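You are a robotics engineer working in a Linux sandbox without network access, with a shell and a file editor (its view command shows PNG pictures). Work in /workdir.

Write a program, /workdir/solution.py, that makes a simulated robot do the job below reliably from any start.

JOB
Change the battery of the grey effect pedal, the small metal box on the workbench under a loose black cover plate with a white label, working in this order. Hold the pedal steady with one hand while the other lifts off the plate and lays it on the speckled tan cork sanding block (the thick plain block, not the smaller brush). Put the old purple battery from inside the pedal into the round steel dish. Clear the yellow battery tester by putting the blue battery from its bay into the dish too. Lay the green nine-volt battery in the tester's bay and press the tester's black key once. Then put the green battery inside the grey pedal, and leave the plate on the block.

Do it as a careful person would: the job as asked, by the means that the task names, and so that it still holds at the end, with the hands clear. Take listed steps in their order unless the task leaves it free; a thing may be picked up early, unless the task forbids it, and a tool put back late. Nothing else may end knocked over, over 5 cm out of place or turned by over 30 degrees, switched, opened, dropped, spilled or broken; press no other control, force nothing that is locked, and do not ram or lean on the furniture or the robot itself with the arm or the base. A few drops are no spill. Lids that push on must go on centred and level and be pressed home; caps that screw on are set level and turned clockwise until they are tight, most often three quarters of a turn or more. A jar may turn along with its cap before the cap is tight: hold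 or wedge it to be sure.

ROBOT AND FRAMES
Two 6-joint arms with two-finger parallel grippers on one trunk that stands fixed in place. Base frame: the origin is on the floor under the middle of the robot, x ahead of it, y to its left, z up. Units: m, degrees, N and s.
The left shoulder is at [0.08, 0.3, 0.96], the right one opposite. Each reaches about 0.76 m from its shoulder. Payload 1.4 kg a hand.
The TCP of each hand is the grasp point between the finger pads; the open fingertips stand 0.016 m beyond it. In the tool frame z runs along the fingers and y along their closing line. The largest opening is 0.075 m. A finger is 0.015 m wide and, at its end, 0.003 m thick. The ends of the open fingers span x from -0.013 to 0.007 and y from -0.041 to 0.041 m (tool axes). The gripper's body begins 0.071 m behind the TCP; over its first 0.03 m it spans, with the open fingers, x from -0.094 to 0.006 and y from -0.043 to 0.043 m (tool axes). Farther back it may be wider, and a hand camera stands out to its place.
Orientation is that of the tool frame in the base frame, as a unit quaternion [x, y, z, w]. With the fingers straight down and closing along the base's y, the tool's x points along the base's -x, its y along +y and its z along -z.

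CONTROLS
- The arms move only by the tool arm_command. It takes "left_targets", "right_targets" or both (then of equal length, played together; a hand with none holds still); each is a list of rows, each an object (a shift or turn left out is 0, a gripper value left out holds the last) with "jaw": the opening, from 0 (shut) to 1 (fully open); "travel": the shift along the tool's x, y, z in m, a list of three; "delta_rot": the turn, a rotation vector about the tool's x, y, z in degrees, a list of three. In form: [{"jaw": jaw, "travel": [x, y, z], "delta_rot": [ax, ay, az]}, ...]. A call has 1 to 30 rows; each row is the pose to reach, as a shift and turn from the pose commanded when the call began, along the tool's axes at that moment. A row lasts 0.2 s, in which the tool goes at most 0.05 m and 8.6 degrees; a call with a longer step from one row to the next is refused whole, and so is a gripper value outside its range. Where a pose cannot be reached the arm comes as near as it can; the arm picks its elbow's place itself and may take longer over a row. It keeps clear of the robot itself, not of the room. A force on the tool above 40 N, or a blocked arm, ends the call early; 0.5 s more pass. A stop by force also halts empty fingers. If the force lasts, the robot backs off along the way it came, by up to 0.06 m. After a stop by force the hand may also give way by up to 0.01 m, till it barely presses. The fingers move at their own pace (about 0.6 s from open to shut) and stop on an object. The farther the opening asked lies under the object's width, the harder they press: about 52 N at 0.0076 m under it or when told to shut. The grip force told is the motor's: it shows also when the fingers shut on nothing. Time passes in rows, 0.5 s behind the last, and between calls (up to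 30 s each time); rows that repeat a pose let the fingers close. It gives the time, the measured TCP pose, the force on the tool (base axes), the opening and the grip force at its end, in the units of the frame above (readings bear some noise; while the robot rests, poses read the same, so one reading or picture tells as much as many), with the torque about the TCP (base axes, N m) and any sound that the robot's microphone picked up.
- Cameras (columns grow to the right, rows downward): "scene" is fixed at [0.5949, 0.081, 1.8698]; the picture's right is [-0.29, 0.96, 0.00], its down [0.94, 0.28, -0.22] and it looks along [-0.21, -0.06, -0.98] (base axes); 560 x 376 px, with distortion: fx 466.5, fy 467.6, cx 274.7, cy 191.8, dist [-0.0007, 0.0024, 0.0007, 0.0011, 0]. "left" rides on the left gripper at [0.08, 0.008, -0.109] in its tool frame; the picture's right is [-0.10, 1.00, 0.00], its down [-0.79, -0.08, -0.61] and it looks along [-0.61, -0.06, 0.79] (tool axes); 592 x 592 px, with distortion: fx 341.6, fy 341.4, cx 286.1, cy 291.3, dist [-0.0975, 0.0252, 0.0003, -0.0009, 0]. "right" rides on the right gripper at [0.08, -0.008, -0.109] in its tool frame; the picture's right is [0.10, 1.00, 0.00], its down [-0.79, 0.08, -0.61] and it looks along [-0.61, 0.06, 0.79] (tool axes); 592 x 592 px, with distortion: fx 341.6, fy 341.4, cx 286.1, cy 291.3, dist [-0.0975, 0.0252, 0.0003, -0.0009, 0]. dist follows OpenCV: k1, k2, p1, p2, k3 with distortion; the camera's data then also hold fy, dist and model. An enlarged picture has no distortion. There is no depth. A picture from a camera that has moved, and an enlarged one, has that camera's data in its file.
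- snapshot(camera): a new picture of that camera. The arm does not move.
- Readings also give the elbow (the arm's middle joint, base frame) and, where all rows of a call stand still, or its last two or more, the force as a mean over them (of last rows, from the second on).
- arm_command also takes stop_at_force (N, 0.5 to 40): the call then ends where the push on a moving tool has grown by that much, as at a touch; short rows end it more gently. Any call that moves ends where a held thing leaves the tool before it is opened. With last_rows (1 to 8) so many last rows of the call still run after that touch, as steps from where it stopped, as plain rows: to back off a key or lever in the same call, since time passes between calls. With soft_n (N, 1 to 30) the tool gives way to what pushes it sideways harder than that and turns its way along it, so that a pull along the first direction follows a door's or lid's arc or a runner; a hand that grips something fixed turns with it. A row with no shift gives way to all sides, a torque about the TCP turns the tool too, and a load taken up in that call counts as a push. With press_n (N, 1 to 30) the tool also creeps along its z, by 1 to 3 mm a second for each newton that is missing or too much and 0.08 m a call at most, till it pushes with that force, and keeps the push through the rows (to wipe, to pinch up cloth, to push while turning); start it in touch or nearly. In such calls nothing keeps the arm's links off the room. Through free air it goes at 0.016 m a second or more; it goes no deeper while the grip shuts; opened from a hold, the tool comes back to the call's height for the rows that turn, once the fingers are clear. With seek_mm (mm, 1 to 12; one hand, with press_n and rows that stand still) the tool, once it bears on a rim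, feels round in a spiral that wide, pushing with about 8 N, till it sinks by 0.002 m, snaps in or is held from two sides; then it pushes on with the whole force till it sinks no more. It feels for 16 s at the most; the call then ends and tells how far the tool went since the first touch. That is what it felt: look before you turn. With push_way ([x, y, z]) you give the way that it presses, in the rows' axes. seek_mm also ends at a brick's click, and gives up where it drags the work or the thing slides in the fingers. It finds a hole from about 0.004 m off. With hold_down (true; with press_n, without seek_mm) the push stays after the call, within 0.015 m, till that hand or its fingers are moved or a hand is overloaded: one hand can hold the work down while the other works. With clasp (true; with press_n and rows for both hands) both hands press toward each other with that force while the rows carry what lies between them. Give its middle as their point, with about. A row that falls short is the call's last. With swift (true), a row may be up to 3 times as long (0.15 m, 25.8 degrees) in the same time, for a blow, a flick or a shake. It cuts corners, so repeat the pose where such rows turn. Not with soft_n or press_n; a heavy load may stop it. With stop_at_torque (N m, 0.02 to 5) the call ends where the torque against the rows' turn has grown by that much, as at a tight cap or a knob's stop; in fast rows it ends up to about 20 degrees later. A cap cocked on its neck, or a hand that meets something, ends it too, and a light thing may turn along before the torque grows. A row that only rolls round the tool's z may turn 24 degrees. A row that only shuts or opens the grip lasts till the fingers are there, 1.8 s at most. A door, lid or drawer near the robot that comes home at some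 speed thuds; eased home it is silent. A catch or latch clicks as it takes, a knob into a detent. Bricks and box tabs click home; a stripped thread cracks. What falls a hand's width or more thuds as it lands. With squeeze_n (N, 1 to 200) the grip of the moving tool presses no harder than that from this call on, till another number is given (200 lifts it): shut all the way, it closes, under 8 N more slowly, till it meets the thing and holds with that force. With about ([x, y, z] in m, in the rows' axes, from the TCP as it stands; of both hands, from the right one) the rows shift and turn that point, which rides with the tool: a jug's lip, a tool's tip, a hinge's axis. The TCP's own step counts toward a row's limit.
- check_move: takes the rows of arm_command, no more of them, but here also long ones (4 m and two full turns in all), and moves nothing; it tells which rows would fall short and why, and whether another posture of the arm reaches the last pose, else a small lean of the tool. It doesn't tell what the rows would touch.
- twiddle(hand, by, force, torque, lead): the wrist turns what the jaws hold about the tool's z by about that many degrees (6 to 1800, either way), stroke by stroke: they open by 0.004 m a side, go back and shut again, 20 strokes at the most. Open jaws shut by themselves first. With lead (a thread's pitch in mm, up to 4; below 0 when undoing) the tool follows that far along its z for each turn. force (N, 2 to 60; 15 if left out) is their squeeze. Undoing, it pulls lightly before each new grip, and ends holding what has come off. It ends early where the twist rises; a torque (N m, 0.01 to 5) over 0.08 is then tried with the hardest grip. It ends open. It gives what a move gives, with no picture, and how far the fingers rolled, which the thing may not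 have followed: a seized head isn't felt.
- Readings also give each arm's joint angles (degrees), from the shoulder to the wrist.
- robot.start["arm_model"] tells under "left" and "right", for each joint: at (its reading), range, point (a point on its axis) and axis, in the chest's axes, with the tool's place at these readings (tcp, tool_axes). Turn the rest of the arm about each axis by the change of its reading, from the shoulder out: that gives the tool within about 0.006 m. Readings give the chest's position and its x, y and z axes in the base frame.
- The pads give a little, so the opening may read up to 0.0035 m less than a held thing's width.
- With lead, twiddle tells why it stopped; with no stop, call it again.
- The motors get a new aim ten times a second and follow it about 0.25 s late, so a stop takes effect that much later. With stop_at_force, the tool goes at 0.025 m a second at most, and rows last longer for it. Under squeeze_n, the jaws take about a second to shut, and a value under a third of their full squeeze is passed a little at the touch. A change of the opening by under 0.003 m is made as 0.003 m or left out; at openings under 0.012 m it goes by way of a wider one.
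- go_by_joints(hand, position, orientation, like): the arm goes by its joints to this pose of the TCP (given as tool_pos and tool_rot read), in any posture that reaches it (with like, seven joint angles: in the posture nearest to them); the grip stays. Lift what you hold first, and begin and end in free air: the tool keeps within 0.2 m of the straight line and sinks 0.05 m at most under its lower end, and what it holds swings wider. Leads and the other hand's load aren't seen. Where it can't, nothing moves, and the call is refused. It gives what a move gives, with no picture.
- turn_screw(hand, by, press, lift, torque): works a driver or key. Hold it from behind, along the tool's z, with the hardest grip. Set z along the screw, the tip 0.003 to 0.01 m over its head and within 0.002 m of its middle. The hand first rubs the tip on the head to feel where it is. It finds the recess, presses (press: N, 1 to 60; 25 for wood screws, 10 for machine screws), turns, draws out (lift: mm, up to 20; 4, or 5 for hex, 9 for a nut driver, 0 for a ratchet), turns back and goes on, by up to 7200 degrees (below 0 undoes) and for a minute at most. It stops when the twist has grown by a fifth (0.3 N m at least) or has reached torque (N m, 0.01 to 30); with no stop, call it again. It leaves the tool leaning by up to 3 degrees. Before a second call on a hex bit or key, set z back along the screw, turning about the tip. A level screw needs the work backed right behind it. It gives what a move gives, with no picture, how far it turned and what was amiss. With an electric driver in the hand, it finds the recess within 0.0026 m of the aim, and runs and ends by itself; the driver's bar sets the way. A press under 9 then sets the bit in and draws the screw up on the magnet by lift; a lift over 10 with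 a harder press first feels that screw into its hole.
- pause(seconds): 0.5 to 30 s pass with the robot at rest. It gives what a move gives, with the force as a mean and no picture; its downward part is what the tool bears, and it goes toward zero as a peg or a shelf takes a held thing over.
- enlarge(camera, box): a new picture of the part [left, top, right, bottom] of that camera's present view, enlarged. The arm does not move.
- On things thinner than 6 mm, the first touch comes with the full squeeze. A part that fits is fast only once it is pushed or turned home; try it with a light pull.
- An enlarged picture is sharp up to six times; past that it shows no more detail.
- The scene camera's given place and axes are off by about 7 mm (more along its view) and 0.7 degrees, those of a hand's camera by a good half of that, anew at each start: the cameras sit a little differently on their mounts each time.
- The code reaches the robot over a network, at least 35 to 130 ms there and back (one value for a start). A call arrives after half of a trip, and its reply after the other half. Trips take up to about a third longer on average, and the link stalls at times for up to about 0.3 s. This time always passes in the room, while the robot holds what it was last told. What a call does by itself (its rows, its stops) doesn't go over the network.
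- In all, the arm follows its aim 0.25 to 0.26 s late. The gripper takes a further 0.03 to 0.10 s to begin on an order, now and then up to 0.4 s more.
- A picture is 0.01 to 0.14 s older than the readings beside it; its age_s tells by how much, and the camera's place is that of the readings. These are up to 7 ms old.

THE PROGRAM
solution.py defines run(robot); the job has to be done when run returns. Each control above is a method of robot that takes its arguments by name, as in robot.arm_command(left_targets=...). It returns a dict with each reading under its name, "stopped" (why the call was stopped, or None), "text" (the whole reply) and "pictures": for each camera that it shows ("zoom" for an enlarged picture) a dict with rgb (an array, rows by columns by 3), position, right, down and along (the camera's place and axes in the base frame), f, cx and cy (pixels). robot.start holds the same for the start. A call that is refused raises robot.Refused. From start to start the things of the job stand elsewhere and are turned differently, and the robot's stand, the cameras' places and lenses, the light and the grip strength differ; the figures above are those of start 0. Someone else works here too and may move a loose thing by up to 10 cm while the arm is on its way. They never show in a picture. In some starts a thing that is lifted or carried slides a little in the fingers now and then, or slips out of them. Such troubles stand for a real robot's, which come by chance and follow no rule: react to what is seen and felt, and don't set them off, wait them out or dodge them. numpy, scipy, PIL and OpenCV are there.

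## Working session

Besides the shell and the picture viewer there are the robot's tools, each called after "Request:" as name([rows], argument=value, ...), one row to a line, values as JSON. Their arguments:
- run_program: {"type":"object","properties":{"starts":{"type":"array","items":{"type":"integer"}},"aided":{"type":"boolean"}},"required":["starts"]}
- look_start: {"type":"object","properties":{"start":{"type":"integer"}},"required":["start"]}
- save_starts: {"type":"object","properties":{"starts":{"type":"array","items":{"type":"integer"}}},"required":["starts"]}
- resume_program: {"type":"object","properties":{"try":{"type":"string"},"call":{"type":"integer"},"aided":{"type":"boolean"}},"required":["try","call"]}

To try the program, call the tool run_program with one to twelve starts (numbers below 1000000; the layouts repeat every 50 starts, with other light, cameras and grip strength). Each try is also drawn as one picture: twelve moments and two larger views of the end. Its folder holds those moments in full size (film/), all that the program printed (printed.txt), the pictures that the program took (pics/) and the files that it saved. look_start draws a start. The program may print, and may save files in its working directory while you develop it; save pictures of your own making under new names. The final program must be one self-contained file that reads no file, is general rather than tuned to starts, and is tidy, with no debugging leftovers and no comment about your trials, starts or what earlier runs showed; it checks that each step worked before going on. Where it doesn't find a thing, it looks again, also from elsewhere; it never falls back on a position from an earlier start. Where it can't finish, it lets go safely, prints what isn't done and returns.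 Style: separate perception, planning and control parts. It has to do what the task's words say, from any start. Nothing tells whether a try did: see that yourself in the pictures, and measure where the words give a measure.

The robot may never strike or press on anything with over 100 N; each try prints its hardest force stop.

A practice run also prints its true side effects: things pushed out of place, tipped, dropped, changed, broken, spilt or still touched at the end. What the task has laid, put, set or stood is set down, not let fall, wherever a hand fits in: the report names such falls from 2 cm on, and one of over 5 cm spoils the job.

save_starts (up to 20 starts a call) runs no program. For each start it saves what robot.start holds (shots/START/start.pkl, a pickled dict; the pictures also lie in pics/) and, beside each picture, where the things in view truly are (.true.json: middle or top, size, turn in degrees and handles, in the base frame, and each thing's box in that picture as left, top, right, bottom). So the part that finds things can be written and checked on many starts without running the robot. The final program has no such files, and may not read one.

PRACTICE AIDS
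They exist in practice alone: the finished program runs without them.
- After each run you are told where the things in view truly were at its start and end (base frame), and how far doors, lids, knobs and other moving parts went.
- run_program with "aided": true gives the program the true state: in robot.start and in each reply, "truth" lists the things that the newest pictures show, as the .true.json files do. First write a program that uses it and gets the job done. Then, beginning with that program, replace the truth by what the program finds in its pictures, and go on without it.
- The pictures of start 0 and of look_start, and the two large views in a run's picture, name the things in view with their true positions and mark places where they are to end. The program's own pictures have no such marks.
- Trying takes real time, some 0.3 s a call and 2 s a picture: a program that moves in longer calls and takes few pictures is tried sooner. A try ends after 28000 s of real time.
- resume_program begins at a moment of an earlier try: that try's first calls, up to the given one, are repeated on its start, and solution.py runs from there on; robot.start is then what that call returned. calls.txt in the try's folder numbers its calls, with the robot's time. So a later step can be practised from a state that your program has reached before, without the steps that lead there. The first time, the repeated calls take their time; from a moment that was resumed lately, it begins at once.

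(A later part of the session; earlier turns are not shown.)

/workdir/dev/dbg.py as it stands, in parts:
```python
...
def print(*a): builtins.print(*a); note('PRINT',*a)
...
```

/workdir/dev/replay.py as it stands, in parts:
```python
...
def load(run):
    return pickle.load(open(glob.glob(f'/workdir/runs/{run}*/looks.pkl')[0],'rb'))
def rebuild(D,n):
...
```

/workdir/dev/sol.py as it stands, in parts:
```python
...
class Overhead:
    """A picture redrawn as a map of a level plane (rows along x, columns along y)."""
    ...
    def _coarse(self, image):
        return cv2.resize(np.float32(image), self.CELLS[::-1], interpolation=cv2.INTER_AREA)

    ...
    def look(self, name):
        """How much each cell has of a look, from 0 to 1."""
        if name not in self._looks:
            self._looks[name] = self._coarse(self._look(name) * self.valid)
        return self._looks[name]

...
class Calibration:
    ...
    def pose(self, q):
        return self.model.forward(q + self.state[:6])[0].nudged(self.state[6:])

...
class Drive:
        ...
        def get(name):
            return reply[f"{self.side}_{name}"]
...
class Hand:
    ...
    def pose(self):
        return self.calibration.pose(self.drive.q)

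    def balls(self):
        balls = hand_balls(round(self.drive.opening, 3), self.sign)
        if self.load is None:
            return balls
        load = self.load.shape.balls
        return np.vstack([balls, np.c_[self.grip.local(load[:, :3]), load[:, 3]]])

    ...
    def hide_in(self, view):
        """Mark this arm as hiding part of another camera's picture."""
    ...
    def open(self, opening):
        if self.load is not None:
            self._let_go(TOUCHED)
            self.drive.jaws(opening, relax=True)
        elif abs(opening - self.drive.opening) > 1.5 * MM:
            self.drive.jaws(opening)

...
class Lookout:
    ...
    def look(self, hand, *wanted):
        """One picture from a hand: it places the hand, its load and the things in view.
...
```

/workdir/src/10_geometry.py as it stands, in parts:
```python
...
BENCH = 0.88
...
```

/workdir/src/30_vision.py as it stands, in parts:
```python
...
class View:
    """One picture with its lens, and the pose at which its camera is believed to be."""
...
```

View /workdir/runs/033_start89/v067_scene.jpg

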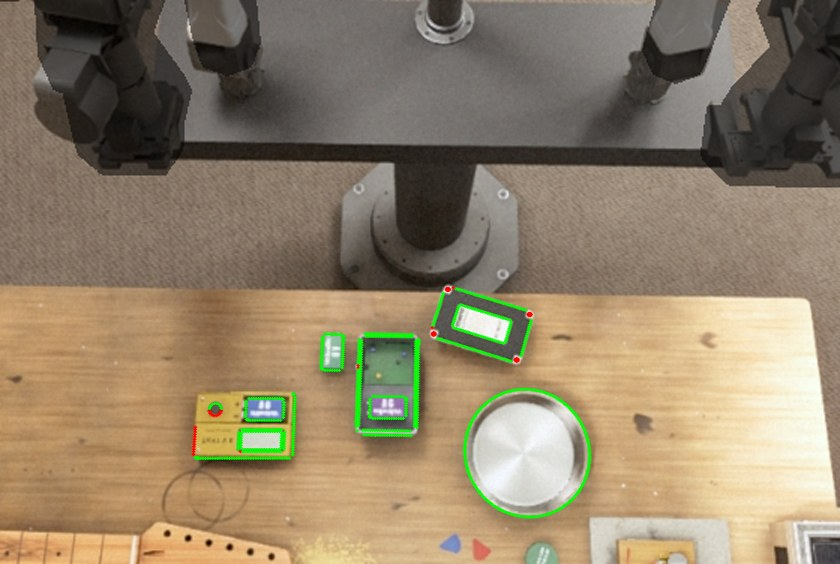

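```bash
cd /workdir; cat src/64_lookout.py; cat src/70_job.py
```

```text
# ======================================================================================
# Control: both hands, and getting the cameras to where they see
# ======================================================================================

class Crew:
    """The two hands, which keep out of each other's way."""

    def __init__(self, robot, planner):
        self.planner, self.holder = planner, None
        self.left, self.right = self.hands = Hand(robot, "left"), Hand(robot, "right")

    def free(self):
        return [hand for hand in self.hands if hand is not self.holder]

    def idle(self):
        return [hand for hand in self.free() if hand.load is None]

    def carrier(self):
        return next((hand for hand in self.hands if hand.load is not None), None)

    def fixed(self):
        """The hand that stays where it is, as an obstacle."""
        return [self.holder.obstacle()] if self.holder else []

    def screens(self, hand):
        return [other.obstacle() for other in self.hands if other is not hand]

    def travel(self, hand, q):
        """Over everything to a place above `q`, once the other hand is out of the way."""
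        self.park(*(other for other in self.idle() if other is not hand))
        self._travel(hand, q)

    def _travel(self, hand, q):
        route = self.planner.route(hand, q, self.screens(hand))
        hand.follow(route, 0.15 if hand.load is None else 0.11)

    def park(self, *hands):
        for hand in hands:
            rest = Pose((0.27, 0.34 * hand.sign, 1.06), lean(0, 15))
            if hand.pose.gap(rest)[0] > 0.04:
                self._travel(hand, hand.angles(rest))

    def withdraw(self, hand):
        """Straight up till the fingers and their load are over the things around them."""
        height = self.planner.headroom(hand.pose, hand.tip_balls())
        if height > 0:
            hand.rise(height + 2 * MM)


class Lookout:
    """Takes pictures and keeps the scene and the hands' calibrations up to date."""

    SWEEP = [(0.44, 0.12), (0.44, -0.12), (0.56, 0.2), (0.56, -0.2), (0.42, 0.32), (0.42, -0.32),
             (0.54, 0.02), (0.54, -0.02), (0.64, 0.3), (0.64, -0.3), (0.62, 0.08), (0.62, -0.08)]

    def __init__(self, robot, scene, planner, crew):
        self.robot, self.scene, self.planner, self.crew = robot, scene, planner, crew
        self.gains, self.last = None, None

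    def look(self, hand, *wanted):
        """One picture from a hand: it places the hand, its load and the things in view.

        Gives the things that it shows; those `wanted` or missing are sought all over it.
        Where all seem out of place at once, it is more likely the hand that is.
        """
        scene, screens = self.scene, self.crew.screens(hand) + [hand.load] * (hand.load is not None)
        for jolted in (False, True):
            view = hand.view()
            if hand.load is not None:
                hand.check_grip(view, scene.standing())
            camera_spread = hand.calibration.expect(hand.drive.q, view.pose, jolted)
            fit, seen, missing = scene.track(view, camera_spread, screens)
            if fit or len(missing) < 2:
                break
        camera, found = fit.camera if fit else view.pose, []
        for thing in scene.things:
            if thing in missing:
                thing.doubt, thing.trust = thing.doubt + ROUGH, min(thing.trust, 0.62)
            quality = fit.quality(thing) if thing in seen else 0.0
            unsure = not quality or max(quality, thing.trust) < 0.86
            if thing in missing or thing in wanted and unsure:
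                least = min(0.85, max(thing.trust, 0.62 * (thing not in wanted)) + 0.05)
                found.append(scene.find(thing, view, camera, screens, max(least, quality + 0.05)))
        if any(found):
            fit, seen, _ = scene.track(view, camera_spread, screens)
        if fit:
            hand.calibration.learn(hand.drive.q, fit)
            self.last = view, fit.camera
        if hand.load is not None:
            hand.load.pose = hand.pose @ hand.grip.inverse()
        return seen

    def survey(self):
        """A picture from the fixed camera, with the idle hands out of it; gives what it shows."""
        scene = self.scene
        self.crew.park(*self.crew.idle())
        view = View(self.robot.snapshot(camera="scene")["pictures"]["scene"],
                    1.0 if self.gains is None else self.gains)
        for hand in self.crew.hands:
            hand.hide_in(view)
        if self.gains is None:
            self.gains = view.balance()
        fit, seen, _ = scene.track(view, spread(3 * MM, 0.2), close=False)
        camera = fit.camera if fit else view.pose
        if len(self.crew.idle()) == 2:
            self.planner.places = scene.bare_places(view, camera)
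        return seen + [thing for thing in scene.exposed() if thing not in seen
                       and scene.find(thing, view, camera, least=0.68 * thing.measured)]

    def look_at(self, point, thing, distance, swing=0.0, hand=None):
        """Look at a point with the given hand or the nearer one; tells if the thing is seen.

        Where no arm gets that close, it looks from farther off.
        """
        carrier = self.crew.carrier()
        viewers = sorted([carrier] if carrier else self.crew.free(),
                         key=lambda h: (h is not hand, -h.sign * point[1]))
        for farther, viewer in itertools.product((0, 0.04, 0.08, 0.13), viewers):
            q = self.planner.viewpoint(viewer, point, distance + farther, swing, self.crew.fixed())
            if q is not None:
                self.crew.travel(viewer, q)
                return thing in self.look(viewer, thing)
        return False

    def inspect(self, thing, hand=None):
        """Measure a thing from close by, seeking it all over the bench if need be."""
        for point, distance, swing in self._leads(thing):
            thing.trust = 0.0
            if self.look_at(point, thing, distance, swing, hand):
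                if (np.linalg.norm(thing.pose.p - point) < 0.04 and distance < 0.15
                        or self.look_at(thing.pose.p, thing, 0.105, 0.0, hand)):
                    if thing in self.scene.batteries:
                        self.scene.read_print(thing, *self.last)
                    return
        raise Stuck(f"the {thing.name} cannot be found")

    def _leads(self, thing):
        """Points to look at, each with a distance and a swing of the hand."""
        if thing.pose is not None:
            yield thing.pose.p, 0.105, 0
            thing.doubt = thing.doubt + ROUGH
        self.survey()
        for distance, swing in ((0.105, 0), (0.13, 50), (0.09, -50)):
            if thing.pose is not None:
                yield thing.pose.p, distance, swing
        for swing, (x, y) in itertools.product((0, 45), self.SWEEP):
            yield np.array([x, y, BENCH]), 0.16, swing

    def get_ready(self):
        """Raise the hands, find the things from above, and calibrate each hand's camera."""
        crew = self.crew
        for hand in crew.hands:
            if hand.pose.p[2] < 0.98:
                hand.go(Pose((0.28, 0.3 * hand.sign, 1.0), lean(0, 4)), 0.12)
        self.survey()
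        for hand in crew.hands:
            for x, y in ((0.46, 0.1), (0.5, 0.24), (0.46, 0.34)):
                backdrop = np.array([x, y * hand.sign, BENCH])
                crew.travel(hand, self.planner.viewpoint(hand, backdrop, 0.16))
                if hand.calibrate_mount():
                    break
            self.look(hand)


# ======================================================================================
# Control: the job
# ======================================================================================

class Job:
    """The steps of the battery change; each checks its result and may be tried again."""

    def __init__(self, robot):
        self.robot, self.scene = robot, Scene()
        self.planner = Planner(self.scene)
        self.crew = Crew(robot, self.planner)
        self.lookout = Lookout(robot, self.scene, self.planner, self.crew)
        self.false_alarms, self.hold_opening, self.key_pressed = 0, None, False

    def persist(self, step, *arguments):
        """Carry out a step; after a mishap, draw back, take stock and begin it again."""
        self.false_alarms, mishap = 0, None
        for _ in range(9):
            try:
                if mishap:
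                    self.recover(mishap)
                return step(*arguments)
            except (Mishap, self.robot.Refused) as error:
                mishap = error
                print(f"Trying again: {error.args[0]}.")
        raise Stuck(mishap.args[0])

    def recover(self, mishap):
        if isinstance(mishap, Slip):
            lost = mishap.args[1]
            lost.pose, lost.fell = self.scene.settled(lost), True
        # What is in the way of a blocked hand may be the other one, so that goes first.
        blocked = isinstance(mishap, Blocked) and mishap.args[1]
        for hand in sorted(self.crew.free(), key=lambda hand: hand is blocked):
            self.crew.withdraw(hand)
            if blocked and hand.load is None:
                self.crew.park(hand)
        if isinstance(mishap, Misplaced):
            self.false_alarms += 1
            self.lookout.survey()

    def setback(self, hand, reason):
        """A mishap that speaks against the hand's present pose."""
        self.planner.setbacks.append(hand.pose)
        return Mishap(reason)

    def approach(self, move, aim, tolerance, last_gap):
        """Line the hand up over aim(), which is asked anew after each look.

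        It looks from on high, from just over the things nearby, and from `last_gap` over the aim.
        """
        hand, anchor, planned = move.hand, move.anchor, aim()
        wanted = [anchor] * (anchor in self.scene.things)
        entry = max(last_gap, self.planner.headroom(planned, hand.tip_balls()))

        def check():
            self.lookout.look(hand, *wanted)
            shift, angle = aim().gap(planned)
            unseen = wanted and not anchor.measured and self.false_alarms < 3
            if shift > 0.015 or angle > 10 or unseen:
                self.planner.setbacks.append(planned)
                raise Misplaced(f"the {anchor.name} is not where it was")
            if clearance(hand.balls(), aim(), self.scene.standing(anchor), floor=False) < -4 * MM:
                raise Misplaced(f"something is in the way to the {anchor.name}")

        self.crew.travel(hand, hand.angles(planned.raised(entry)))
        check()
        hand.follow([hand.angles(aim().raised(entry))], 0.06)
        for gap in (entry, last_gap) if entry > last_gap + 8 * MM else (entry,):
            if gap < entry:
                hand.lower(aim().raised(gap).p, slack=np.inf)
            for _ in range(5):
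                check()
                if hand.steer(aim().raised(gap), tolerance):
                    break

    def pick(self, move):
        hand, thing = move.hand, move.anchor
        run_up = self.planner.run_up(move, self.crew.fixed())

        def aim():
            return thing.pose @ move.tool.shifted(run_up)

        hand.open(move.opening)
        depth = thing.top - lowest(hand.tip_balls(), aim())
        spare = (move.opening - width_at(thing, move.tool)) / 2
        tolerance = 1.2 * MM if run_up.any() else float(np.clip(spare / 3, 0.6 * MM, 1.2 * MM))
        self.approach(move, aim, tolerance, depth + 6 * MM)
        short = hand.lower(aim().p, max(0.0, 7.5 * MM - depth), depth / 3)
        if short > max(0.55 * depth, 1.8 * MM) or run_up.any() and not self.slide_in(move, -run_up):
            thing.doubt = thing.doubt + TOUCHED
            raise self.setback(hand, f"the fingers do not get round the {thing.name}")
        lift = self.planner.lift(thing, thing.pose)
        hand.take(thing, 60)
        hand.rise(lift)

    def slide_in(self, move, way):
        """Step level along `way` till the fingers are round the thing; tells if they get there."""
        hand, thing, ahead = move.hand, move.anchor, move.anchor.pose.R @ unit(way)
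        for _ in range(math.ceil(np.linalg.norm(way) / 0.007) + 4):
            self.lookout.look(hand, thing)
            goal = thing.pose @ move.tool
            rest = (goal.p - hand.pose.p) @ ahead
            if rest < 3 * MM and (np.abs(hand.miss(goal)[[0, 2]]) < 4 * MM).all():
                return True
            hand.trim(goal.shifted(-ahead * rest), 0.8 * MM)
            hand.go(Pose(goal.p - ahead * max(0.0, rest - 8 * MM), hand.pose.R), 0.025, free=False)
            thing.doubt = thing.doubt + spread(1.5 * MM, 2, 0, 0)
        return False

    def put(self, hand, stop, goal):
        """Set the hand's load down at a stop on the way to the goal, or at the goal itself."""
        thing, balls = hand.load, hand.load.shape.balls
        self.lookout.look(hand)
        choice = self.planner.set_down(self.crew.free(), hand, stop, goal, self.crew.fixed())
        if choice is None:
            raise Stuck(f"there is no place for the {thing.name}")
        move, stop = choice
        spot = move.tool @ hand.grip.inverse()

        def aim(R=None):
            """The planned tool pose, shifted for how the load now sits in the fingers."""
            tool, wanted = move.anchor.pose @ move.tool, move.anchor.pose @ spot
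            tool = Pose(tool.p, tool.R if R is None else R)
            actual = tool @ hand.grip.inverse()
            higher = lowest(balls, wanted) - lowest(balls, actual)
            return tool.shifted([*(wanted.p - actual.p)[:2], higher])

        rest = move.anchor.pose @ spot
        drop = lowest(balls, rest) - self.scene.support(rest.p)
        self.approach(move, aim, stop.tolerance, self.planner.lift(thing, rest))
        if hand.lower(aim(hand.pose.R).p, 4 * MM * (drop < 2 * MM), 3 * MM) > 5.5 * MM:
            raise self.setback(hand, f"the {thing.name} meets something on its way down")
        hand.open(move.opening)
        thing.pose, thing.fell = self.scene.settled(thing), False
        self.crew.withdraw(hand)

    def move(self, thing, goal):
        """Get a thing to its goal, and see that it is there."""
        crew, lookout, hand = self.crew, self.lookout, self.crew.carrier()
        for detours in range(6):
            stop = None
            if not thing.held:
                self.release_pedal()
                lookout.inspect(thing, hand)
                if goal.anchor.pose is not None and goal.met(thing) and not thing.fell:
                    return
            if not goal.anchor.measured:
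                lookout.inspect(goal.anchor)
            if thing is self.scene.plate and not thing.held:
                self.lift_plate(goal)
            if not thing.held:
                carry = self.planner.next_carry(crew.hands, thing, goal, detours)
                if carry is None and goal.met(thing):
                    return
                if carry is None:
                    raise Stuck(f"no hand can take the {thing.name} to the {goal.anchor.name}")
                pick, stop = carry
                self.pick(pick)
            hand = crew.carrier()
            self.put(hand, stop, goal)
        raise Stuck(f"the {thing.name} does not get to the {goal.anchor.name}")

    def lift_plate(self, goal):
        """Hold the pedal and take the plate. Once that is off, it may be taken without a hold."""
        if not self.scene.pedal.measured:
            self.lookout.inspect(self.scene.pedal)
        pair = self.planner.hold_and_pick(self.crew.hands, goal)
        if pair:
            self.hold_pedal(pair[0])
            self.pick(pair[1])
        elif self.scene.covered(self.scene.pedal):
            raise Stuck("the pedal cannot be held while its plate is lifted")

    def hold_pedal(self, move):
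        """Pinch the pedal. Shut all the way on a corner, the fingers could wring it round."""
        crew, hand, pedal = self.crew, move.hand, move.anchor
        corner = abs(move.tool.R[1, 1]) > 0.2
        least, push = (9 * MM, 2.5 * MM) if corner else (0.0, 0.0)
        self.lookout.inspect(pedal, hand)
        hand.open(move.opening)
        self.approach(move, lambda: pedal.pose @ move.tool, 1.5 * MM, 16 * MM)
        if hand.lower((pedal.pose @ move.tool).p, push, 2.5 * MM - push / 2) > 4 * MM - push / 2:
            raise self.setback(hand, "the fingers do not get round the pedal's wall")
        hand.drive.jaws(least, 12)
        for thing in (pedal, self.scene.plate):
            thing.doubt = thing.doubt + ROUGH
        if not least + 1.3 * MM < hand.drive.opening < move.opening - 2 * MM:
            hand.open(move.opening)
            raise self.setback(hand, "the fingers missed the pedal's wall")
        crew.holder, self.hold_opening = hand, move.opening

    def release_pedal(self):
        hand, self.crew.holder = self.crew.holder, None
        if hand is not None:
            hand.open(self.hold_opening)
            self.scene.pedal.doubt = ROUGH
            self.crew.withdraw(hand)

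    def test_battery(self):
        """Lay the green battery in the bay and press the key; its click tells that it went down."""
        tester, green = self.scene.tester, self.scene.green
        if self.key_pressed:
            return
        bay = InBay(self.scene, tester)
        self.move(green, bay)
        if green.trust < 0.88:
            # From one side alone, a battery that leans on the bay's wall can pass for a level one.
            self.lookout.look_at(green.pose.p, green, 0.105, 55)
        move = min(map(self.planner.press, self.crew.hands), key=cost_of)
        if move is None:
            raise Stuck("no hand reaches the tester's key")
        hand = move.hand
        hand.open(0.0)
        self.approach(move, lambda: tester.pose @ move.tool, 1.2 * MM, 9 * MM)
        if not bay.met(green):
            raise Misplaced("the green battery is no longer in the bay")
        hand.drive.sounds.clear()
        try:
            for push in (12 * MM, 24 * MM):
                if not any("click" in sound for sound in hand.drive.sounds):
                    hand.lower((tester.pose @ move.tool).p, push, np.inf)
            pressed_at = hand.pose
            hand.rise(0.02)
        finally:
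            self.key_pressed = any("click" in sound for sound in hand.drive.sounds)
        if not self.key_pressed:
            self.planner.setbacks.append(pressed_at)
            raise Mishap("the key did not click")

    def review(self, goals):
        """See from above that all is where it was put, and mend what is not."""
        seen = self.lookout.survey()
        for thing, goal in goals:
            if thing not in seen or not goal.met(thing):
                self.move(thing, goal)

    def clear_hands(self):
        """Set down whatever is held, let go of the pedal and draw the hands back."""
        carrier = self.crew.carrier()
        if carrier:
            try:
                self.put(carrier, None, OnBench(self.scene, self.planner.stops(carrier.pose.p)))
            except (Mishap, Stuck):
                if carrier.load is not None:
                    self.put_down_here(carrier)
        self.release_pedal()
        self.crew.park(*self.crew.idle())

    def put_down_here(self, hand):
        gap = lowest(hand.balls(), hand.pose) - self.scene.support(hand.load.pose.p)
        hand.lower(hand.pose.p - Z * gap, push=6 * MM)
        hand.open(min(OPENING, hand.drive.opening + 8 * MM))
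        self.crew.withdraw(hand)

    def steps(self):
        """What is to be done, in its order: (words, method, arguments)."""
        scene = self.scene
        goals = [(scene.plate, OnBlock(scene, scene.block)),
                 (scene.purple, InDish(scene, scene.dish)),
                 (scene.blue, InDish(scene, scene.dish)),
                 (scene.green, InPedal(scene, scene.pedal))]
        return [("look over the bench", self.lookout.get_ready, ()),
                ("hold the pedal and lay its plate on the block", self.move, goals[0]),
                ("put the purple battery into the dish", self.move, goals[1]),
                ("put the blue battery into the dish", self.move, goals[2]),
                ("test the green battery", self.test_battery, ()),
                ("put the green battery into the pedal", self.move, goals[3]),
                ("check the result", self.review, (goals,))]

    def run(self):
        to_do = self.steps()
        try:
            while to_do:
                self.persist(to_do[0][1], *to_do[0][2])
                to_do.pop(0)
        except Exception as reason:  # Whatever stops the job, the hands are to let go safely.
            print(f"Stopping: {reason}.")
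        try:
            self.persist(self.clear_hands)
        except Stuck:
            to_do.append(("draw the hands back",))
        left_over = "; ".join(step[0] for step in to_do)
        print(f"Not done: {left_over}." if to_do else "The battery is changed.")


def run(robot):
    Job(robot).run()
```

```bash
cd /workdir; cat src/42_grasps.py
```

```text
# ======================================================================================
# Planning: grasps, places and routes
# ======================================================================================

SAFE_HEIGHT = BENCH + 0.062
TIP = np.array([0.75, 0.0, 16.0]) * MM
Move = collections.namedtuple("Move", "cost hand anchor tool opening")
Move.__doc__ = "A tool pose in the frame of the thing `anchor`, and the opening to go with it."


@functools.lru_cache(None)
def fingertips(pitch, depth, level):
    """The tool pose whose fingers reach `depth` below z = 0, centred on x = 0 at z = -level."""
    R = lean(0, pitch)
    outline = np.array([(6.5, 0, -40), (6.5, 0, 16), (-5, 0, 16), (-49, 0, -32)]) * MM @ R.T
    height = -depth - outline[:, 2].min()
    above = outline[:, 2] + height + level
    crossings = [(x * above[k + 1] - outline[k + 1, 0] * above[k]) / (above[k + 1] - above[k])
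                 for k, x in enumerate(outline[:3, 0]) if above[k] * above[k + 1] < 0]
    return Pose((-np.mean(crossings), 0, height), R)


def grasps(thing, skews=(0,), few=False):
    """Ways to take a box from above: their costs, and the tool's poses in the box's frame."""
    axes, half = upright(thing)
    thin, costs, grips = half[2] < 3 * MM, [], []
    if thin:
        to_bench = max(1, round((thing.pose.p[2] + half[2] - BENCH) / MM - 0.8, 1))
        depths = {min(11, to_bench): 0, min(8, to_bench): 0.4}
    else:
        depths = {5: 0.6} if few else {11: 0, 8: 0.15, 6: 0.5, 4.5: 1.0}
    for quarter, skew in itertools.product(range(4), skews):
        length, width = half[quarter % 2], 2 * half[1 - quarter % 2]
        if width > OPENING - 2 * MM:
            continue
        frame = axes @ Pose(R=turn(Z, 90 * quarter + skew))
        shifts = range(-50, 51, 2) if thin else (0, -7, 7) if length > 0.02 and not few else (0,)
        for pitch, depth, shift in itertools.product(range(-30, 60, 5), depths, shifts):
            tool = fingertips(pitch, depth * MM, min(half[2], depth * MM / 2))
            # Swung far ahead, the hand's camera has only a grazing view.
            costs.append(depths[depth] + (pitch / 50) ** 2 + (max(0, pitch - 30) / 12) ** 2
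                         + abs(skew) / 12 + (0.012 if thin else 0.04) * abs(shift))
            grips.append(frame @ tool.shifted((shift * MM, 0, half[2])))
    return np.array(costs), Pose.stack(grips)


def seated(grip):
    """A grip once the shutting fingers have centred the thing and turned it square to them."""
    seat = grip.inverse()
    axis = seat.R[:, np.argmax(np.abs(seat.R[1]))]
    square = Rotation.align_vectors([Y], [axis * np.sign(axis[1])])[0].as_matrix()
    return Pose(seat.p * [1, 0, 1], square @ seat.R).inverse()


def width_at(thing, grip):
    return 2 * thing.shape.extent[np.argmax(np.abs(grip.R[:, 1]))]


def openings(thing, grip, spares):
    return {min(OPENING, round(width_at(thing, grip) + spare * MM, 4)) for spare in spares}


def cost_of(move):
    return move.cost if move else np.inf


class Planner:
    """Chooses tool poses that an arm reaches with room around the hand."""

    RELAY = 2.5

    def __init__(self, scene):
        self.scene, self.setbacks, self.places = scene, [], []

    def headroom(self, pose, balls, *but):
        """How far to raise a pose for its balls to be over everything near it."""
        return max(0.0, self.scene.skyline(pose.p, 0.04, *but) + 6 * MM - lowest(balls, pose))

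    def lift(self, thing, pose):
        return max(0.02, self.headroom(pose, thing.shape.balls, thing))

    @staticmethod
    def strain(hand, tools, lift):
        """The cost of nearing the arm's limits at each pose or on the way up from it."""
        margin = np.minimum(*(hand.calibration.solve(tools.raised(z))[1] for z in (0, lift)))
        spare = np.minimum(*(hand.calibration.spare(tools.raised(z)) for z in (0, lift)))
        cost = np.maximum(22 - np.minimum(margin, spare), 0) ** 2 / 220
        cost += np.maximum(9 - spare, 0) ** 2 / 4
        return np.where((margin > 4) & (spare > 0), cost, np.inf)

    def wariness(self, tools):
        """The cost of being like a tool pose that led to a mishap."""
        return sum(2.5 * np.exp(-((tools.p - failed.p) ** 2).sum(-1) / 0.02 ** 2
                                - ((tools.R - failed.R) ** 2).sum((-2, -1)) / 0.3)
                   for failed in self.setbacks)

    def ranked(self, hand, anchor, costs, tools, lift, obstacles, widths, limit=np.inf):
        """Moves in the order of their cost, which grows as the gaps beside the hand narrow.

        `tools` are in the anchor's frame; `widths(tool)` gives the openings to choose from.
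        """
        placed = anchor.pose @ tools
        costs, ready = costs + self.strain(hand, placed, lift) + self.wariness(placed), []
        for k in np.argsort(costs)[:400]:
            while ready and ready[0][0] <= costs[k]:
                yield heapq.heappop(ready)[2]
            if costs[k] >= limit:
                break
            options = [(np.inf, 0)]
            for opening in widths(tools[k]):
                balls = hand_balls(opening, hand.sign)
                gap = clearance(balls, placed[k].raised(3 * MM), obstacles, 7 * MM) / MM
                if gap > 0.7 and clearance(balls, placed[k], obstacles, MM) > -0.2 * MM:
                    options.append((costs[k] + (7 - gap) ** 2 / 12, opening))
            cost, opening = min(options)
            if cost < limit and any(thing.spine for thing in obstacles):
                way = Pose.stack([placed[k].raised(z) for z in (0, lift + 0.02)])
                postures = hand.calibration.solve(way)[0]
                cost += max(hand.drive.model.jostling(q, obstacles) for q in postures)
            if cost < limit:
                heapq.heappush(ready, (cost, k, Move(cost, hand, anchor, tools[k], opening)))
        for _, _, move in sorted(ready):
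            yield move

    def skews(self, thing):
        """The angles by which a battery has room to turn as the fingers shut on it."""
        others = self.scene.standing(thing)

        def has_room(angle):
            turned = Pose(thing.pose.p, turn(Z, angle) @ thing.pose.R).raised(3 * MM)
            return clearance(thing.shape.balls, turned, others, floor=False) > 1.5 * MM

        return [0, *filter(has_room, (-20, -10, 10, 20))] if thing.shape.colour else [0]

    def picks(self, hand, thing, costs, grips, screens=(), limit=np.inf):
        obstacles = [t for t in self.scene.standing() if t.name != thing.name] + list(screens)
        obstacles += [thing] * bool(thing.shape.colour)
        return self.ranked(hand, thing, costs, grips, self.lift(thing, thing.pose), obstacles,
                           lambda grip: openings(thing, grip, (5, 9, 14, 20)), limit)

    def tippy(self, thing):
        """The plate all but fills the open hand; a fingertip that lands on it can tip it over."""
        return thing is self.scene.plate and thing.top > BENCH + 8 * MM

    def run_up(self, move, screens):
        """From where to slide the fingers round a tippy thing, as a shift in its frame.

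        The shift is zero for other things, and where there is no room beyond the thing's end.
        """
        hand, thing = move.hand, move.anchor
        if self.tippy(thing):
            points = (thing.pose @ move.tool)(hand_balls(move.opening, hand.sign)[:, :3])
            along = thing.pose.local(points[points[:, 2] < thing.top + 5 * MM])[:, 0]
            way = np.sign(along.mean())
            shift = X * way * (thing.shape.extent[0] + 7 * MM - (way * along).min())
            start = Pose.stack([move.tool.shifted(shift)])
            if any(self.ranked(hand, thing, np.zeros(1), start, 0.02,
                               self.scene.standing() + list(screens), lambda _: (move.opening,))):
                return shift
        return np.zeros(3)

    def place(self, hand, thing, grip, goal, screens=(), limit=np.inf):
        """The best way to set down a thing held at `grip` (the tool's pose in its frame)."""
        costs, spots = goal.spots(thing)
        if not len(costs):
            return None
        lift = self.lift(thing, goal.anchor.pose @ spots[0])
        return next(self.ranked(hand, goal.anchor, costs, spots @ grip, lift,
                                self.scene.standing(thing) + list(screens),
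                                lambda _: openings(thing, grip, goal.spares), limit), None)

    def transfer(self, hands, thing, goal, screens=(), least_lean=0):
        """The best pick that also lets the hand set the thing down at the goal, or None."""
        choice, limit, (costs, grips) = None, np.inf, grasps(thing, self.skews(thing))
        costs[-(thing.pose @ grips).R[:, 2, 2] > math.cos(math.radians(least_lean))] = np.inf
        for hand in hands:
            for pick in self.picks(hand, thing, costs, grips, screens):
                if pick.cost >= limit:
                    break
                cost = pick.cost + 3 * (self.tippy(thing) and not self.run_up(pick, screens).any())
                place = self.place(hand, thing, seated(pick.tool), goal, screens, limit - cost)
                if place:
                    limit = cost + place.cost
                    choice = pick._replace(cost=limit)
        return choice

    def stops(self, near=None):
        """Bare places on the bench, in all headings; if `near` a place, only the best few."""
        def cost(place):
            xy, room = place
            way = 0 if near is None else np.linalg.norm(xy - near[:2])
            return 4 * max(0, 1 - room / 0.06) + 8 * way

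        places = sorted(self.places, key=cost)[:None if near is None else 24]
        return [(cost(place), place[0], yaw) for place in places for yaw in range(0, 360, 30)]

    def relay(self, hands, thing, goal, limit):
        """A stop on the bench that gets the thing to the goal in two carries, or None.

        The first carry may have begun.
        """
        costs, grips = grasps(thing, few=True)
        carrier = next((hand for hand in hands if hand.load is thing), None)
        if carrier:
            costs, grips = np.r_[costs, np.inf], Pose.stack([*grips, carrier.grip])
        legs = np.full((2, len(hands), len(costs)), np.inf)
        for (h, hand), k in itertools.product(enumerate(hands), np.flatnonzero(costs < np.inf)):
            first = not carrier and next(self.picks(hand, thing, costs[[k]], grips[[k]]), None)
            second = self.place(hand, thing, grips[k], goal, limit=8)
            legs[:, h, k] = cost_of(first), costs[k] + cost_of(second)
        if carrier:
            legs[0, hands.index(carrier), -1] = 0.0
        stops, bench = self.stops(), OnBench(self.scene, [])
        if not stops:
            return None
        rests = Pose.stack([bench.lying(thing, *xy, 0, yaw) for _, xy, yaw in stops])
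        placed = bench.anchor.pose @ rests
        strains = np.array([self.strain(hand, placed[:, None] @ grips, 0.03) for hand in hands])
        least = (legs[:, :, None] + strains).min((1, 3)).sum(0)
        bounds = [self.RELAY + stop[0] for stop in stops] + least
        choice = None
        for k in np.argsort(bounds)[:250]:
            if bounds[k] >= limit:
                break
            cost = self.RELAY + stops[k][0] + bench.crowding(thing, rests[k], 0.012)
            for leg in legs:
                picks = [self.picks(hand, thing.at(placed[k]), leg[h], grips, limit=limit - cost)
                         for h, hand in enumerate(hands) if cost < limit]
                cost += min([cost_of(next(moves, None)) for moves in picks], default=np.inf)
            if cost < limit:
                limit, choice = cost, OnBench(self.scene, [stops[k]])
        return choice

    def next_carry(self, hands, thing, goal, detours):
        """The pick to make next and its goal, which may be a stop on the way; or None."""
        if goal.flat and abs(thing.pose.R[2, 2]) < 0.7 and detours < 3:
            stop = RolledFlat(self.scene, self.stops(thing.pose.p))
            pick = self.transfer(hands, thing, stop)
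            if pick:
                return pick, stop
        goal.forget()
        pick = self.transfer(hands, thing, goal)
        limit = cost_of(pick) - 2 * detours
        if thing.shape.colour and limit > 6:
            stop = self.relay(hands, thing, goal, limit)
            if stop is None and pick is None:
                stop = OnBench(self.scene, self.stops(np.array([0.45, 0.0])))
            first = stop and self.transfer(hands, thing, stop)
            if first:
                return first, stop
        return pick and (pick, goal)

    def set_down(self, hands, carrier, stop, goal, screens):
        """Where and how the carrier can put its load: as planned, or else as best it can."""
        thing = carrier.load
        choices = (lambda: stop, lambda: goal,
                   lambda: thing.shape.colour and self.relay(hands, thing, goal, np.inf),
                   lambda: OnBench(self.scene, self.stops(thing.pose.p)))
        for choice in filter(None, (choose() for choose in choices)):
            choice.forget()
            move = self.place(carrier, thing, carrier.grip, choice, screens)
            if move:
                return move, choice
        return None

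    def hold(self, hand, pick):
        """A pinch on the pedal's end wall or corner that leaves the other hand room for its pick.

        A corner slips out of fingers that lie flat on it or askew.
        """
        spots = [((56.2 * sx, 32.2 * sy), math.degrees(math.atan2(sy, sx)) + skew, pitch, 9,
                  0.3 + (skew / 11) ** 4 + (max(0, pitch - 45) / 8) ** 2)
                 for sx, sy, skew, pitch in itertools.product((1, -1), (1, -1), range(-16, 17, 8),
                                                              range(10, 60, 5))]
        spots += [((59.5 * sx, y), 0, pitch, depth, 0.3 + (9 - depth) / 4)
                  for sx, y, pitch, depth in itertools.product((1, -1), range(-16, 17, 8),
                                                               range(10, 60, 5), (9, 7))]
        costs, tools = [], []
        for (xy, heading, pitch, depth, cost), way in itertools.product(spots, (90, -90)):
            costs.append(cost + (pitch / 60) ** 2)
            tools.append(Pose(np.array([*xy, 24]) * MM, turn(Z, heading + way))
                         @ fingertips(pitch, depth * MM, 0.0))
        picking = pick.anchor.pose @ pick.tool
        obstacles = self.scene.standing() + [pick.hand.obstacle(picking.raised(z), pick.opening)
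                                             for z in (0, 0.05)]
        return next(self.ranked(hand, self.scene.pedal, np.array(costs), Pose.stack(tools), 0.02,
                                obstacles, lambda _: (0.018, 0.022, 0.026)), None)

    def hold_and_pick(self, hands, goal):
        """The best pair of a hold on the pedal and a pick of the plate, or None."""
        plate, choice, limit = self.scene.plate, None, np.inf
        goal.forget()
        for hand, holder in itertools.permutations(hands):
            crossing = 1.5 * (hand.sign * goal.anchor.pose.p[1] < 0)
            for least_lean in (0, 28, 38, 48):
                draft = self.transfer([hand], plate, goal, least_lean=least_lean)
                if draft is None or crossing + draft.cost + 1 > limit:
                    break
                hold = self.hold(holder, draft)
                pick = hold and self.transfer([hand], plate, goal,
                                              [holder.obstacle(hold.anchor.pose @ hold.tool, 0.01)])
                if pick and crossing + hold.cost + pick.cost < limit:
                    choice, limit = (hold, pick), crossing + hold.cost + pick.cost
        return choice

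    def press(self, hand):
        """The shut fingertips on the middle of the tester's key."""
        tester = self.scene.tester
        yaws, pitches = np.mgrid[-60:61:15, 5:50:5].reshape(2, -1)
        tools = Pose.stack([Pose(KEY, turn(Z, yaw - tester.pose.yaw)) @ fingertips(pitch, 0.0, -MM)
                            for yaw, pitch in zip(yaws, pitches)])
        return next(self.ranked(hand, tester, (pitches / 30) ** 2 + (yaws / 150) ** 2, tools, 0.02,
                                self.scene.standing(tester), lambda _: (0.0,)), None)

    @staticmethod
    def viewpoint(hand, point, distance, swing=0.0, screens=()):
        """Joint angles from which the hand's camera has a good look at a point, or None."""
        bearing = math.degrees(math.atan2(*(point - hand.drive.model.points[0])[1::-1]))
        for share, pitch in itertools.product((1, 0), range(0, 45, 4)):
            R = lean(0.6 * bearing + share * swing, pitch)
            tool = Pose(point - R @ [0.028, 0, distance], R)
            tool = tool.raised(max(0, SAFE_HEIGHT + 0.015 - lowest(hand.balls(), tool)))
            q, margin = hand.calibration.solve(tool)
            if (min(margin, hand.calibration.spare(tool)) > 10
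                    and hand.drive.model.jostling(q, screens) < 2):
                return q
        return None

    @staticmethod
    def route(hand, goal, screens):
        """Joint waypoints to a place above `goal`, over the things and clear of the other hand.

        To gain room, the hand may first back away from the other one, and cross higher up.
        """
        balls, calibration, best = hand.balls(), hand.calibration, (np.inf, None)
        away = unit((hand.pose.p - screens[0].pose.p) * [1, 1, 0])

        def risen(q, height):
            while lowest(balls, calibration.pose(q)) < height and q[1] > -60:
                q = q - np.eye(6)[1] * 0.4
            return q

        def intrusion(a, b):
            span = np.abs(b - a).max()
            gaps = [clearance(balls, calibration.pose(q), screens, 0.015, floor=False)
                    for q in np.linspace(a, b, 2 + int(span / 3))]
            return np.mean((0.015 - np.array(gaps)) ** 2) / MM ** 2 * span

        backs = (0, 0.025, 0.05) if lowest(balls, hand.pose) > SAFE_HEIGHT - 0.012 else (0,)
        for rise, back in sorted(itertools.product(np.arange(7) * 0.02, backs), key=sum):
            cost, height, start = (rise + back) / MM, SAFE_HEIGHT + rise, hand.drive.q
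            if cost >= best[0]:
                break
            if back:
                start, margin = calibration.solve(hand.pose.shifted(away * back))
                if margin <= 5:
                    continue
            way = [start, risen(start, height), risen(goal, height), risen(goal, SAFE_HEIGHT)]
            dip = min(lowest(balls, calibration.pose(q)) for q in np.linspace(way[1], way[2], 15))
            cost += 100 * max(0.0, SAFE_HEIGHT - 2 * MM - dip) / MM
            cost += sum(map(intrusion, [hand.drive.q, *way], way))
            if cost < best[0]:
                best = cost, way
        return best[1]
```

```bash
cd /workdir; cat > dev/t70.py <<'EOF'
import sys,os; os.environ['QUIET']='1'; sys.path.insert(0,'/workdir/dev')
from replay import *
import replay as RP
rows=[]; ims=[]
seen=set()
for f in sorted(glob.glob('/workdir/runs/0[2-3]*/looks.pkl'),reverse=True):
    run=f.split('/')[3]; st=int(run.split('start')[1])
    if st in seen: continue
    try: D=pickle.load(open(f,'rb'))
    except Exception as e: continue
    S=[l for l in D['looks'] if l.get('kind')=='survey' and 'n' in l]
    if len(S)<2: continue
    seen.add(st)
    L=S[1]
    try: job,L,by=rebuild(D,L['n'])
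    except Exception as e: print(run,'err',e); continue
    view=View(job.robot.pic, L['gains'])
    for h in job.crew.hands: h.hide_in(view)
    chart=Overhead(view,view.pose,BENCH)
    valid, wood = chart.look("valid") > 0.5, chart.look("wood")
    share = wood[:, 40:-40].sum(1) / np.maximum(valid[:, 40:-40].sum(1), 1)
    edge = np.argmax(np.cumsum(0.4 - share[:140]))
    rgb=chart._coarse(chart.rgb); prof=np.log(np.array([np.median(rgb[i,120:360][valid[i,120:360]],0) if valid[i,120:360].any() else [np.nan]*3 for i in range(260)])+1e-3)
    step=np.nan_to_num(np.abs(prof[4:]-prof[:-4]).max(1))
    things=[t for t in job.scene.things if t.pose is not None]
    near=min(t.pose(t.shape.balls[:,:3])[:,0].min() for t in things)
    hi=int((near-0.2)/0.002)+4
    k=np.argmax(step[30:hi])+32
    print(run,'old %.3f step %.3f (%.2f) near %.3f pedal %.3f  d=%.3f'%(0.2+edge*.002,0.2+k*.002,step[k-2],near,job.scene.pedal.pose.p[0],near-0.2-k*.002),flush=True)
EOF
OMP_NUM_THREADS=1 timeout 550 python3 dev/t70.py 2>&1 | sort -k9 | head -120
```

```text
    ~~~~~^^^^^^^^^^^^^^^^^^^^^^^^^^^^^^^^^^^^^^^^^^^^^^^^^^^^^^^^^^^^^^^^^^^^^^^^^^^^^^^^^^^^^^^^^^^^^^^^^^^^^^^^^^^^^^^^^^^^^^^^^^^^^^^^^^^^^^^^^^^^^^^^^^^^^^^^^^^^^
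  File "/workdir/dev/t70.py", line 29, in <module>
Traceback (most recent call last):
TypeError: print() got an unexpected keyword argument 'flush'
    print(run,'old %.3f step %.3f (%.2f) near %.3f pedal %.3f  d=%.3f'%(0.2+edge*.002,0.2+k*.002,step[k-2],near,job.scene.pedal.pose.p[0],near-0.2-k*.002),flush=True)
```

```bash
cd /workdir; cat dev/dbg.py | head -30; sed -i "s/    print(run,'old/    sys.stdout.write(run+' '+'old/; s/,flush=True)/+'\\\\n')/" dev/t70.py; tail -2 dev/t70.py; OMP_NUM_THREADS=1 timeout 550 python3 dev/t70.py 2>&1 | sort -k9 | head -120
```

```text
# ---- debugging harness (not part of the final program)
import pickle, time, traceback, builtins
np.set_printoptions(suppress=True,precision=1,linewidth=200)
_out=open('trace.txt','w')
def note(*a): builtins.print(*a,file=_out,flush=True)
_NAMES={'grey effect pedal':'pedal','pedal base plate':'plate','battery tester':'tester','sanding block':'block','steel parts dish':'dish','old nine-volt battery':'purple battery','blue nine-volt battery':'blue battery','green nine-volt battery':'green battery'}
class Spy:
    def __init__(s,robot): s.r=robot; s.start=robot.start; s.Refused=robot.Refused; s.n=0; s.truth={}; s.pic=None; s.views=[]
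    def __getattr__(s,n):
        def f(**k):
            r=getattr(s.r,n)(**k); s.n+=1
            for t in r.get('truth',[]) or []:
                if t['name'] in _NAMES: s.truth[_NAMES[t['name']]]=t
            if r.get('pictures'): s.pic=list(r['pictures'].values())[0]; s.picn=s.n
            if n=='arm_command':
                h='left' if 'left_targets' in k else 'right'; rows=k[h+'_targets']
                extra=[f'{kk}={str(v)[:160]}' for kk,v in r.items() if v and not kk.startswith(('left_','right_','chest','text','pictures','clock','truth','left joints','right joints'))]
                note(f"   #{s.n} t={r['clock']:.0f} {h} rows={len(rows)}",f"jaw={rows[-1]['jaw']*75:.1f}" if 'jaw' in rows[-1] else '',np.array(r[h+'_tool_pos'])*1e3,'w=%.1f g=%.0f F='%(r[h+'_gripper_width']*1e3,r[h+'_gripper_force']),np.array(r[h+'_contact_force']),*extra)
            return r
        return f
def _ypr(T):
    y=T.R[:,1]; yaw=math.degrees(math.atan2(-y[0],y[1])); f=turn(Z,yaw)[:,0]; z=T.R[:,2]
    return f'yaw {yaw:.0f} pitch {math.degrees(math.atan2(z@f,-z[2])):.0f} roll {math.degrees(math.asin(y[2])):.0f}'
def _mv(m):
    if m is None: return 'None'
    T=m.anchor.pose@m.tool
    return f'{m.hand.side} {m.anchor.name} cost {m.cost:.2f} at {T.p*1e3} {_ypr(T)} open {m.opening*1e3:.0f}'
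def _wrap(cls,name,before=None,after=None):
    f=getattr(cls,name)
    def g(self,*a,**k):
    k=np.argmax(step[30:hi])+32
    sys.stdout.write(run+' '+'old %.3f step %.3f (%.2f) near %.3f pedal %.3f  d=%.3f'%(0.2+edge*.002,0.2+k*.002,step[k-2],near,job.scene.pedal.pose.p[0],near-0.2-k*.002)+'\n')
020_start23 old 0.278 step 0.280 (0.37) near 0.314 pedal 0.410  d=0.034
030_start71 old 0.276 step 0.282 (0.80) near 0.282 pedal 0.412  d=0.000
026_start19 old 0.276 step 0.282 (0.39) near 0.321 pedal 0.414  d=0.039
030_start69 old 0.286 step 0.292 (0.91) near 0.324 pedal 0.421  d=0.032
030_start70 old 0.290 step 0.264 (0.10) near 0.275 pedal 0.423  d=0.011
029_start63 old 0.294 step 0.302 (0.87) near 0.295 pedal 0.431  d=-0.007
021_start34 old 0.316 step 0.322 (0.53) near 0.328 pedal 0.455  d=0.006
031_start76 old 0.322 step 0.328 (0.75) near 0.323 pedal 0.456  d=-0.005
020_start27 old 0.322 step 0.324 (0.40) near 0.324 pedal 0.457  d=0.000
030_start62 old 0.322 step 0.328 (0.81) near 0.322 pedal 0.460  d=-0.006
029_start59 old 0.322 step 0.272 (0.13) near 0.307 pedal 0.460  d=0.035
030_start55 old 0.330 step 0.334 (0.31) near 0.329 pedal 0.465  d=-0.005
020_start24 old 0.330 step 0.332 (0.43) near 0.340 pedal 0.465  d=0.008
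033_start105 old 0.330 step 0.334 (0.77) near 0.330 pedal 0.466  d=-0.004
033_start102 old 0.336 step 0.340 (0.46) near 0.364 pedal 0.467  d=0.024
033_start84 old 0.334 step 0.336 (0.57) near 0.339 pedal 0.468  d=0.003
029_start57 old 0.336 step 0.338 (0.73) near 0.330 pedal 0.469  d=-0.008
020_start26 old 0.336 step 0.336 (0.30) near 0.327 pedal 0.469  d=-0.009
021_start36 old 0.334 step 0.340 (0.35) near 0.337 pedal 0.470  d=-0.003
020_start28 old 0.336 step 0.340 (0.91) near 0.330 pedal 0.471  d=-0.010
020_start29 old 0.340 step 0.312 (0.03) near 0.323 pedal 0.472  d=0.011
027_start22 old 0.332 step 0.336 (0.79) near 0.350 pedal 0.472  d=0.014
028_start12 old 0.338 step 0.342 (0.78) near 0.336 pedal 0.473  d=-0.006
030_start66 old 0.342 step 0.348 (0.82) near 0.341 pedal 0.474  d=-0.007
031_start78 old 0.338 step 0.344 (0.78) near 0.337 pedal 0.474  d=-0.007
030_start67 old 0.336 step 0.314 (0.08) near 0.322 pedal 0.474  d=0.008
029_start60 old 0.342 step 0.272 (1.89) near 0.345 pedal 0.478  d=0.073
030_start52 old 0.348 step 0.354 (0.26) near 0.379 pedal 0.480  d=0.025
033_start86 old 0.346 step 0.350 (0.73) near 0.345 pedal 0.481  d=-0.005
030_start65 old 0.348 step 0.296 (0.13) near 0.336 pedal 0.484  d=0.040
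030_start68 old 0.354 step 0.338 (0.12) near 0.334 pedal 0.486  d=-0.004
020_start25 old 0.370 step 0.324 (0.16) near 0.357 pedal 0.503  d=0.033
025_start37 old 0.372 step 0.264 (0.64) near 0.357 pedal 0.503  d=0.093
028_start31 old 0.374 step 0.378 (0.80) near 0.370 pedal 0.512  d=-0.008
033_start104 old 0.380 step 0.378 (0.07) near 0.369 pedal 0.513  d=-0.009
028_start56 old 0.380 step 0.384 (0.87) near 0.376 pedal 0.514  d=-0.008
020_start30 old 0.382 step 0.386 (1.01) near 0.377 pedal 0.514  d=-0.009
025_start32 old 0.380 step 0.336 (0.69) near 0.381 pedal 0.514  d=0.045
033_start85 old 0.300 step 0.390 (1.40) near 0.388 pedal 0.515  d=-0.002
030_start39 old 0.382 step 0.386 (0.27) near 0.386 pedal 0.515  d=0.000
028_start35 old 0.384 step 0.390 (0.66) near 0.386 pedal 0.517  d=-0.004
028_start50 old 0.378 step 0.332 (0.57) near 0.371 pedal 0.517  d=0.039
033_start101 old 0.352 step 0.388 (0.62) near 0.406 pedal 0.519  d=0.018
033_start103 old 0.382 step 0.348 (0.74) near 0.395 pedal 0.519  d=0.047
029_start64 old 0.388 step 0.392 (0.67) near 0.392 pedal 0.521  d=0.000
030_start54 old 0.384 step 0.364 (0.13) near 0.375 pedal 0.521  d=0.011
033_start87 old 0.392 step 0.390 (0.22) near 0.382 pedal 0.523  d=-0.008
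029_start51 old 0.390 step 0.392 (0.17) near 0.409 pedal 0.523  d=0.017
028_start4 old 0.388 step 0.358 (0.29) near 0.377 pedal 0.523  d=0.019
025_start33 old 0.390 step 0.354 (0.42) near 0.381 pedal 0.523  d=0.027
029_start58 old 0.394 step 0.400 (0.89) near 0.394 pedal 0.524  d=-0.006
029_start61 old 0.388 step 0.396 (0.72) near 0.391 pedal 0.526  d=-0.005
029_start53 old 0.392 step 0.400 (1.09) near 0.407 pedal 0.528  d=0.007
033_start100 old 0.388 step 0.340 (0.11) near 0.382 pedal 0.530  d=0.042
021_start38 old 0.372 step 0.398 (0.50) near 0.398 pedal 0.531  d=-0.000
033_start88 old 0.396 step 0.400 (0.74) near 0.400 pedal 0.531  d=0.000
033_start89 old 0.272 step 0.402 (0.80) near 0.401 pedal 0.532  d=-0.001
```

```bash
cd /workdir; sed -i "s/things=\[t for t in job.scene.things if t.pose is not None\]/things=job.scene.standing(job.scene.plate)/; s/step %.3f (%.2f) near %.3f pedal %.3f  d=%.3f'%(0.2+edge\*.002,0.2+k\*.002,step\[k-2\],near,job.scene.pedal.pose.p\[0\],near-0.2-k\*.002)/step %.3f (%.2f) near %.3f pedal %.3f  d=%.3f'%(0.2+edge*.002,0.2+k*.002,step[k-2],near,job.scene.pedal.pose.p[0],near-job.scene.pedal.pose.p[0]+0.133)/" dev/t70.py; OMP_NUM_THREADS=1 timeout 550 python3 dev/t70.py 2>&1 | awk '{print $NF, $1}' | sort | awk '{printf "%s %s; ", $1,$2}'; echo; grep -h "OnBench\|relay" runs/03[03]*/trace.txt | cut -c1-200 | head -40; cat dev/t40.py
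```

```text
d=-0.000 031_start76; d=-0.001 033_start104; d=-0.002 028_start4; d=-0.002 029_start57; d=-0.002 030_start62; d=-0.003 020_start26; d=-0.003 028_start56; d=-0.003 030_start54; d=-0.003 031_start78; d=-0.005 020_start28; d=-0.005 025_start33; d=-0.005 033_start87; d=-0.006 028_start31; d=-0.007 020_start25; d=-0.007 028_start50; d=-0.010 033_start100; d=-0.011 020_start29; d=-0.011 025_start37; d=-0.011 030_start67; d=-0.011 030_start70; d=-0.012 030_start65; d=-0.014 029_start59; d=-0.014 030_start68; d=0.000 030_start55; d=0.000 033_start105; d=0.001 020_start27; d=0.001 021_start38; d=0.001 029_start63; d=0.002 025_start32; d=0.002 028_start12; d=0.002 028_start35; d=0.002 029_start61; d=0.002 030_start66; d=0.003 020_start30; d=0.003 033_start88; d=0.004 029_start60; d=0.006 033_start85; d=0.006 033_start89; d=0.008 020_start24; d=0.008 029_start58; d=0.009 030_start39; d=0.009 030_start71; d=0.009 033_start103; d=0.009 033_start84; d=0.009 033_start86; d=0.011 021_start34; d=0.011 029_start64; d=0.012 027_start22; d=0.012 029_start53; d=0.013 021_start36; d=0.022 033_start101; d=0.023 029_start51; d=0.037 030_start52; d=0.038 020_start23; d=0.038 033_start102; d=0.039 026_start19; d=0.041 030_start69; 
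"""Plans of a recorded run made again with the present planner."""
from replay import *
import replay as rp,time,re,io
rp._out=io.StringIO()
P=builtins.print
def sp(m,lift=0.03):
    T=m.anchor.pose@m.tool; c=m.hand.calibration
    return ' spare %.0f/%.0f read %.0f'%(c.spare(T),c.spare(T.raised(lift)),c.solve(T.raised(lift))[1])
for run in sys.argv[1:]:
    D=load(run); lines=open(glob.glob(f'/workdir/runs/{run}*/trace.txt')[0]).read().split('\n')
    LL=[l for l in D['looks'] if 'n' in l]; ns=[l['n'] for l in LL]
    j0,L0,_=rebuild(D,ns[0]); v=View(j0.robot.pic); v.balance(); places=Scene.bare_places(v,v.pose)
    P('==',run); last=None; thing=None; done=False
    for ln in lines:
        m=re.match(r'  (look|survey) #(\d+)',ln)
        if m: last=int(m[2])
        if ln.startswith('MOVE'): thing=ln[5:]; ngreen=0
        first=ln.startswith(' approach') and 'pedal' in ln and thing=='plate' and not done
        if ln.startswith(' plan') or first:
            k=ns.index(last); job,L,by=rebuild(D,ns[k+1]); s=job.scene; pl=job.planner; pl.places=places; t=time.time()
            if first:
                done=True; r=pl.hold_and_pick(job.crew.hands,OnBlock(s,s.block))
                P(' old',ln[10:80]); [P('   new',rp._mv(m),sp(m,0.02)) for m in r or []]; r or P('   NONE'); continue
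            tgt=re.search(r"'->', '(\w+)'",ln); tgt=tgt and tgt[1]
            if thing=='plate': continue
            g=InDish(s,s.dish) if thing[0] in 'pb' else InPedal(s,s.pedal) if tgt=='pedal' or InBay(s,s.tester).met(s.green) else InBay(s,s.tester)
            r=pl.next_carry(job.crew.hands,by[thing],g,0)
            P(' old',ln[11:75],tgt)
            if not r: P('   NONE'); continue
            put=pl.place(r[0].hand,by[thing],seated(r[0].tool),r[1])
            P('   new',rp._mv(r[0]),sp(r[0]),'->',r[1].anchor.name,'%.1f'%put.cost,sp(put),'%.0fs'%(time.time()-t))
    del D
```

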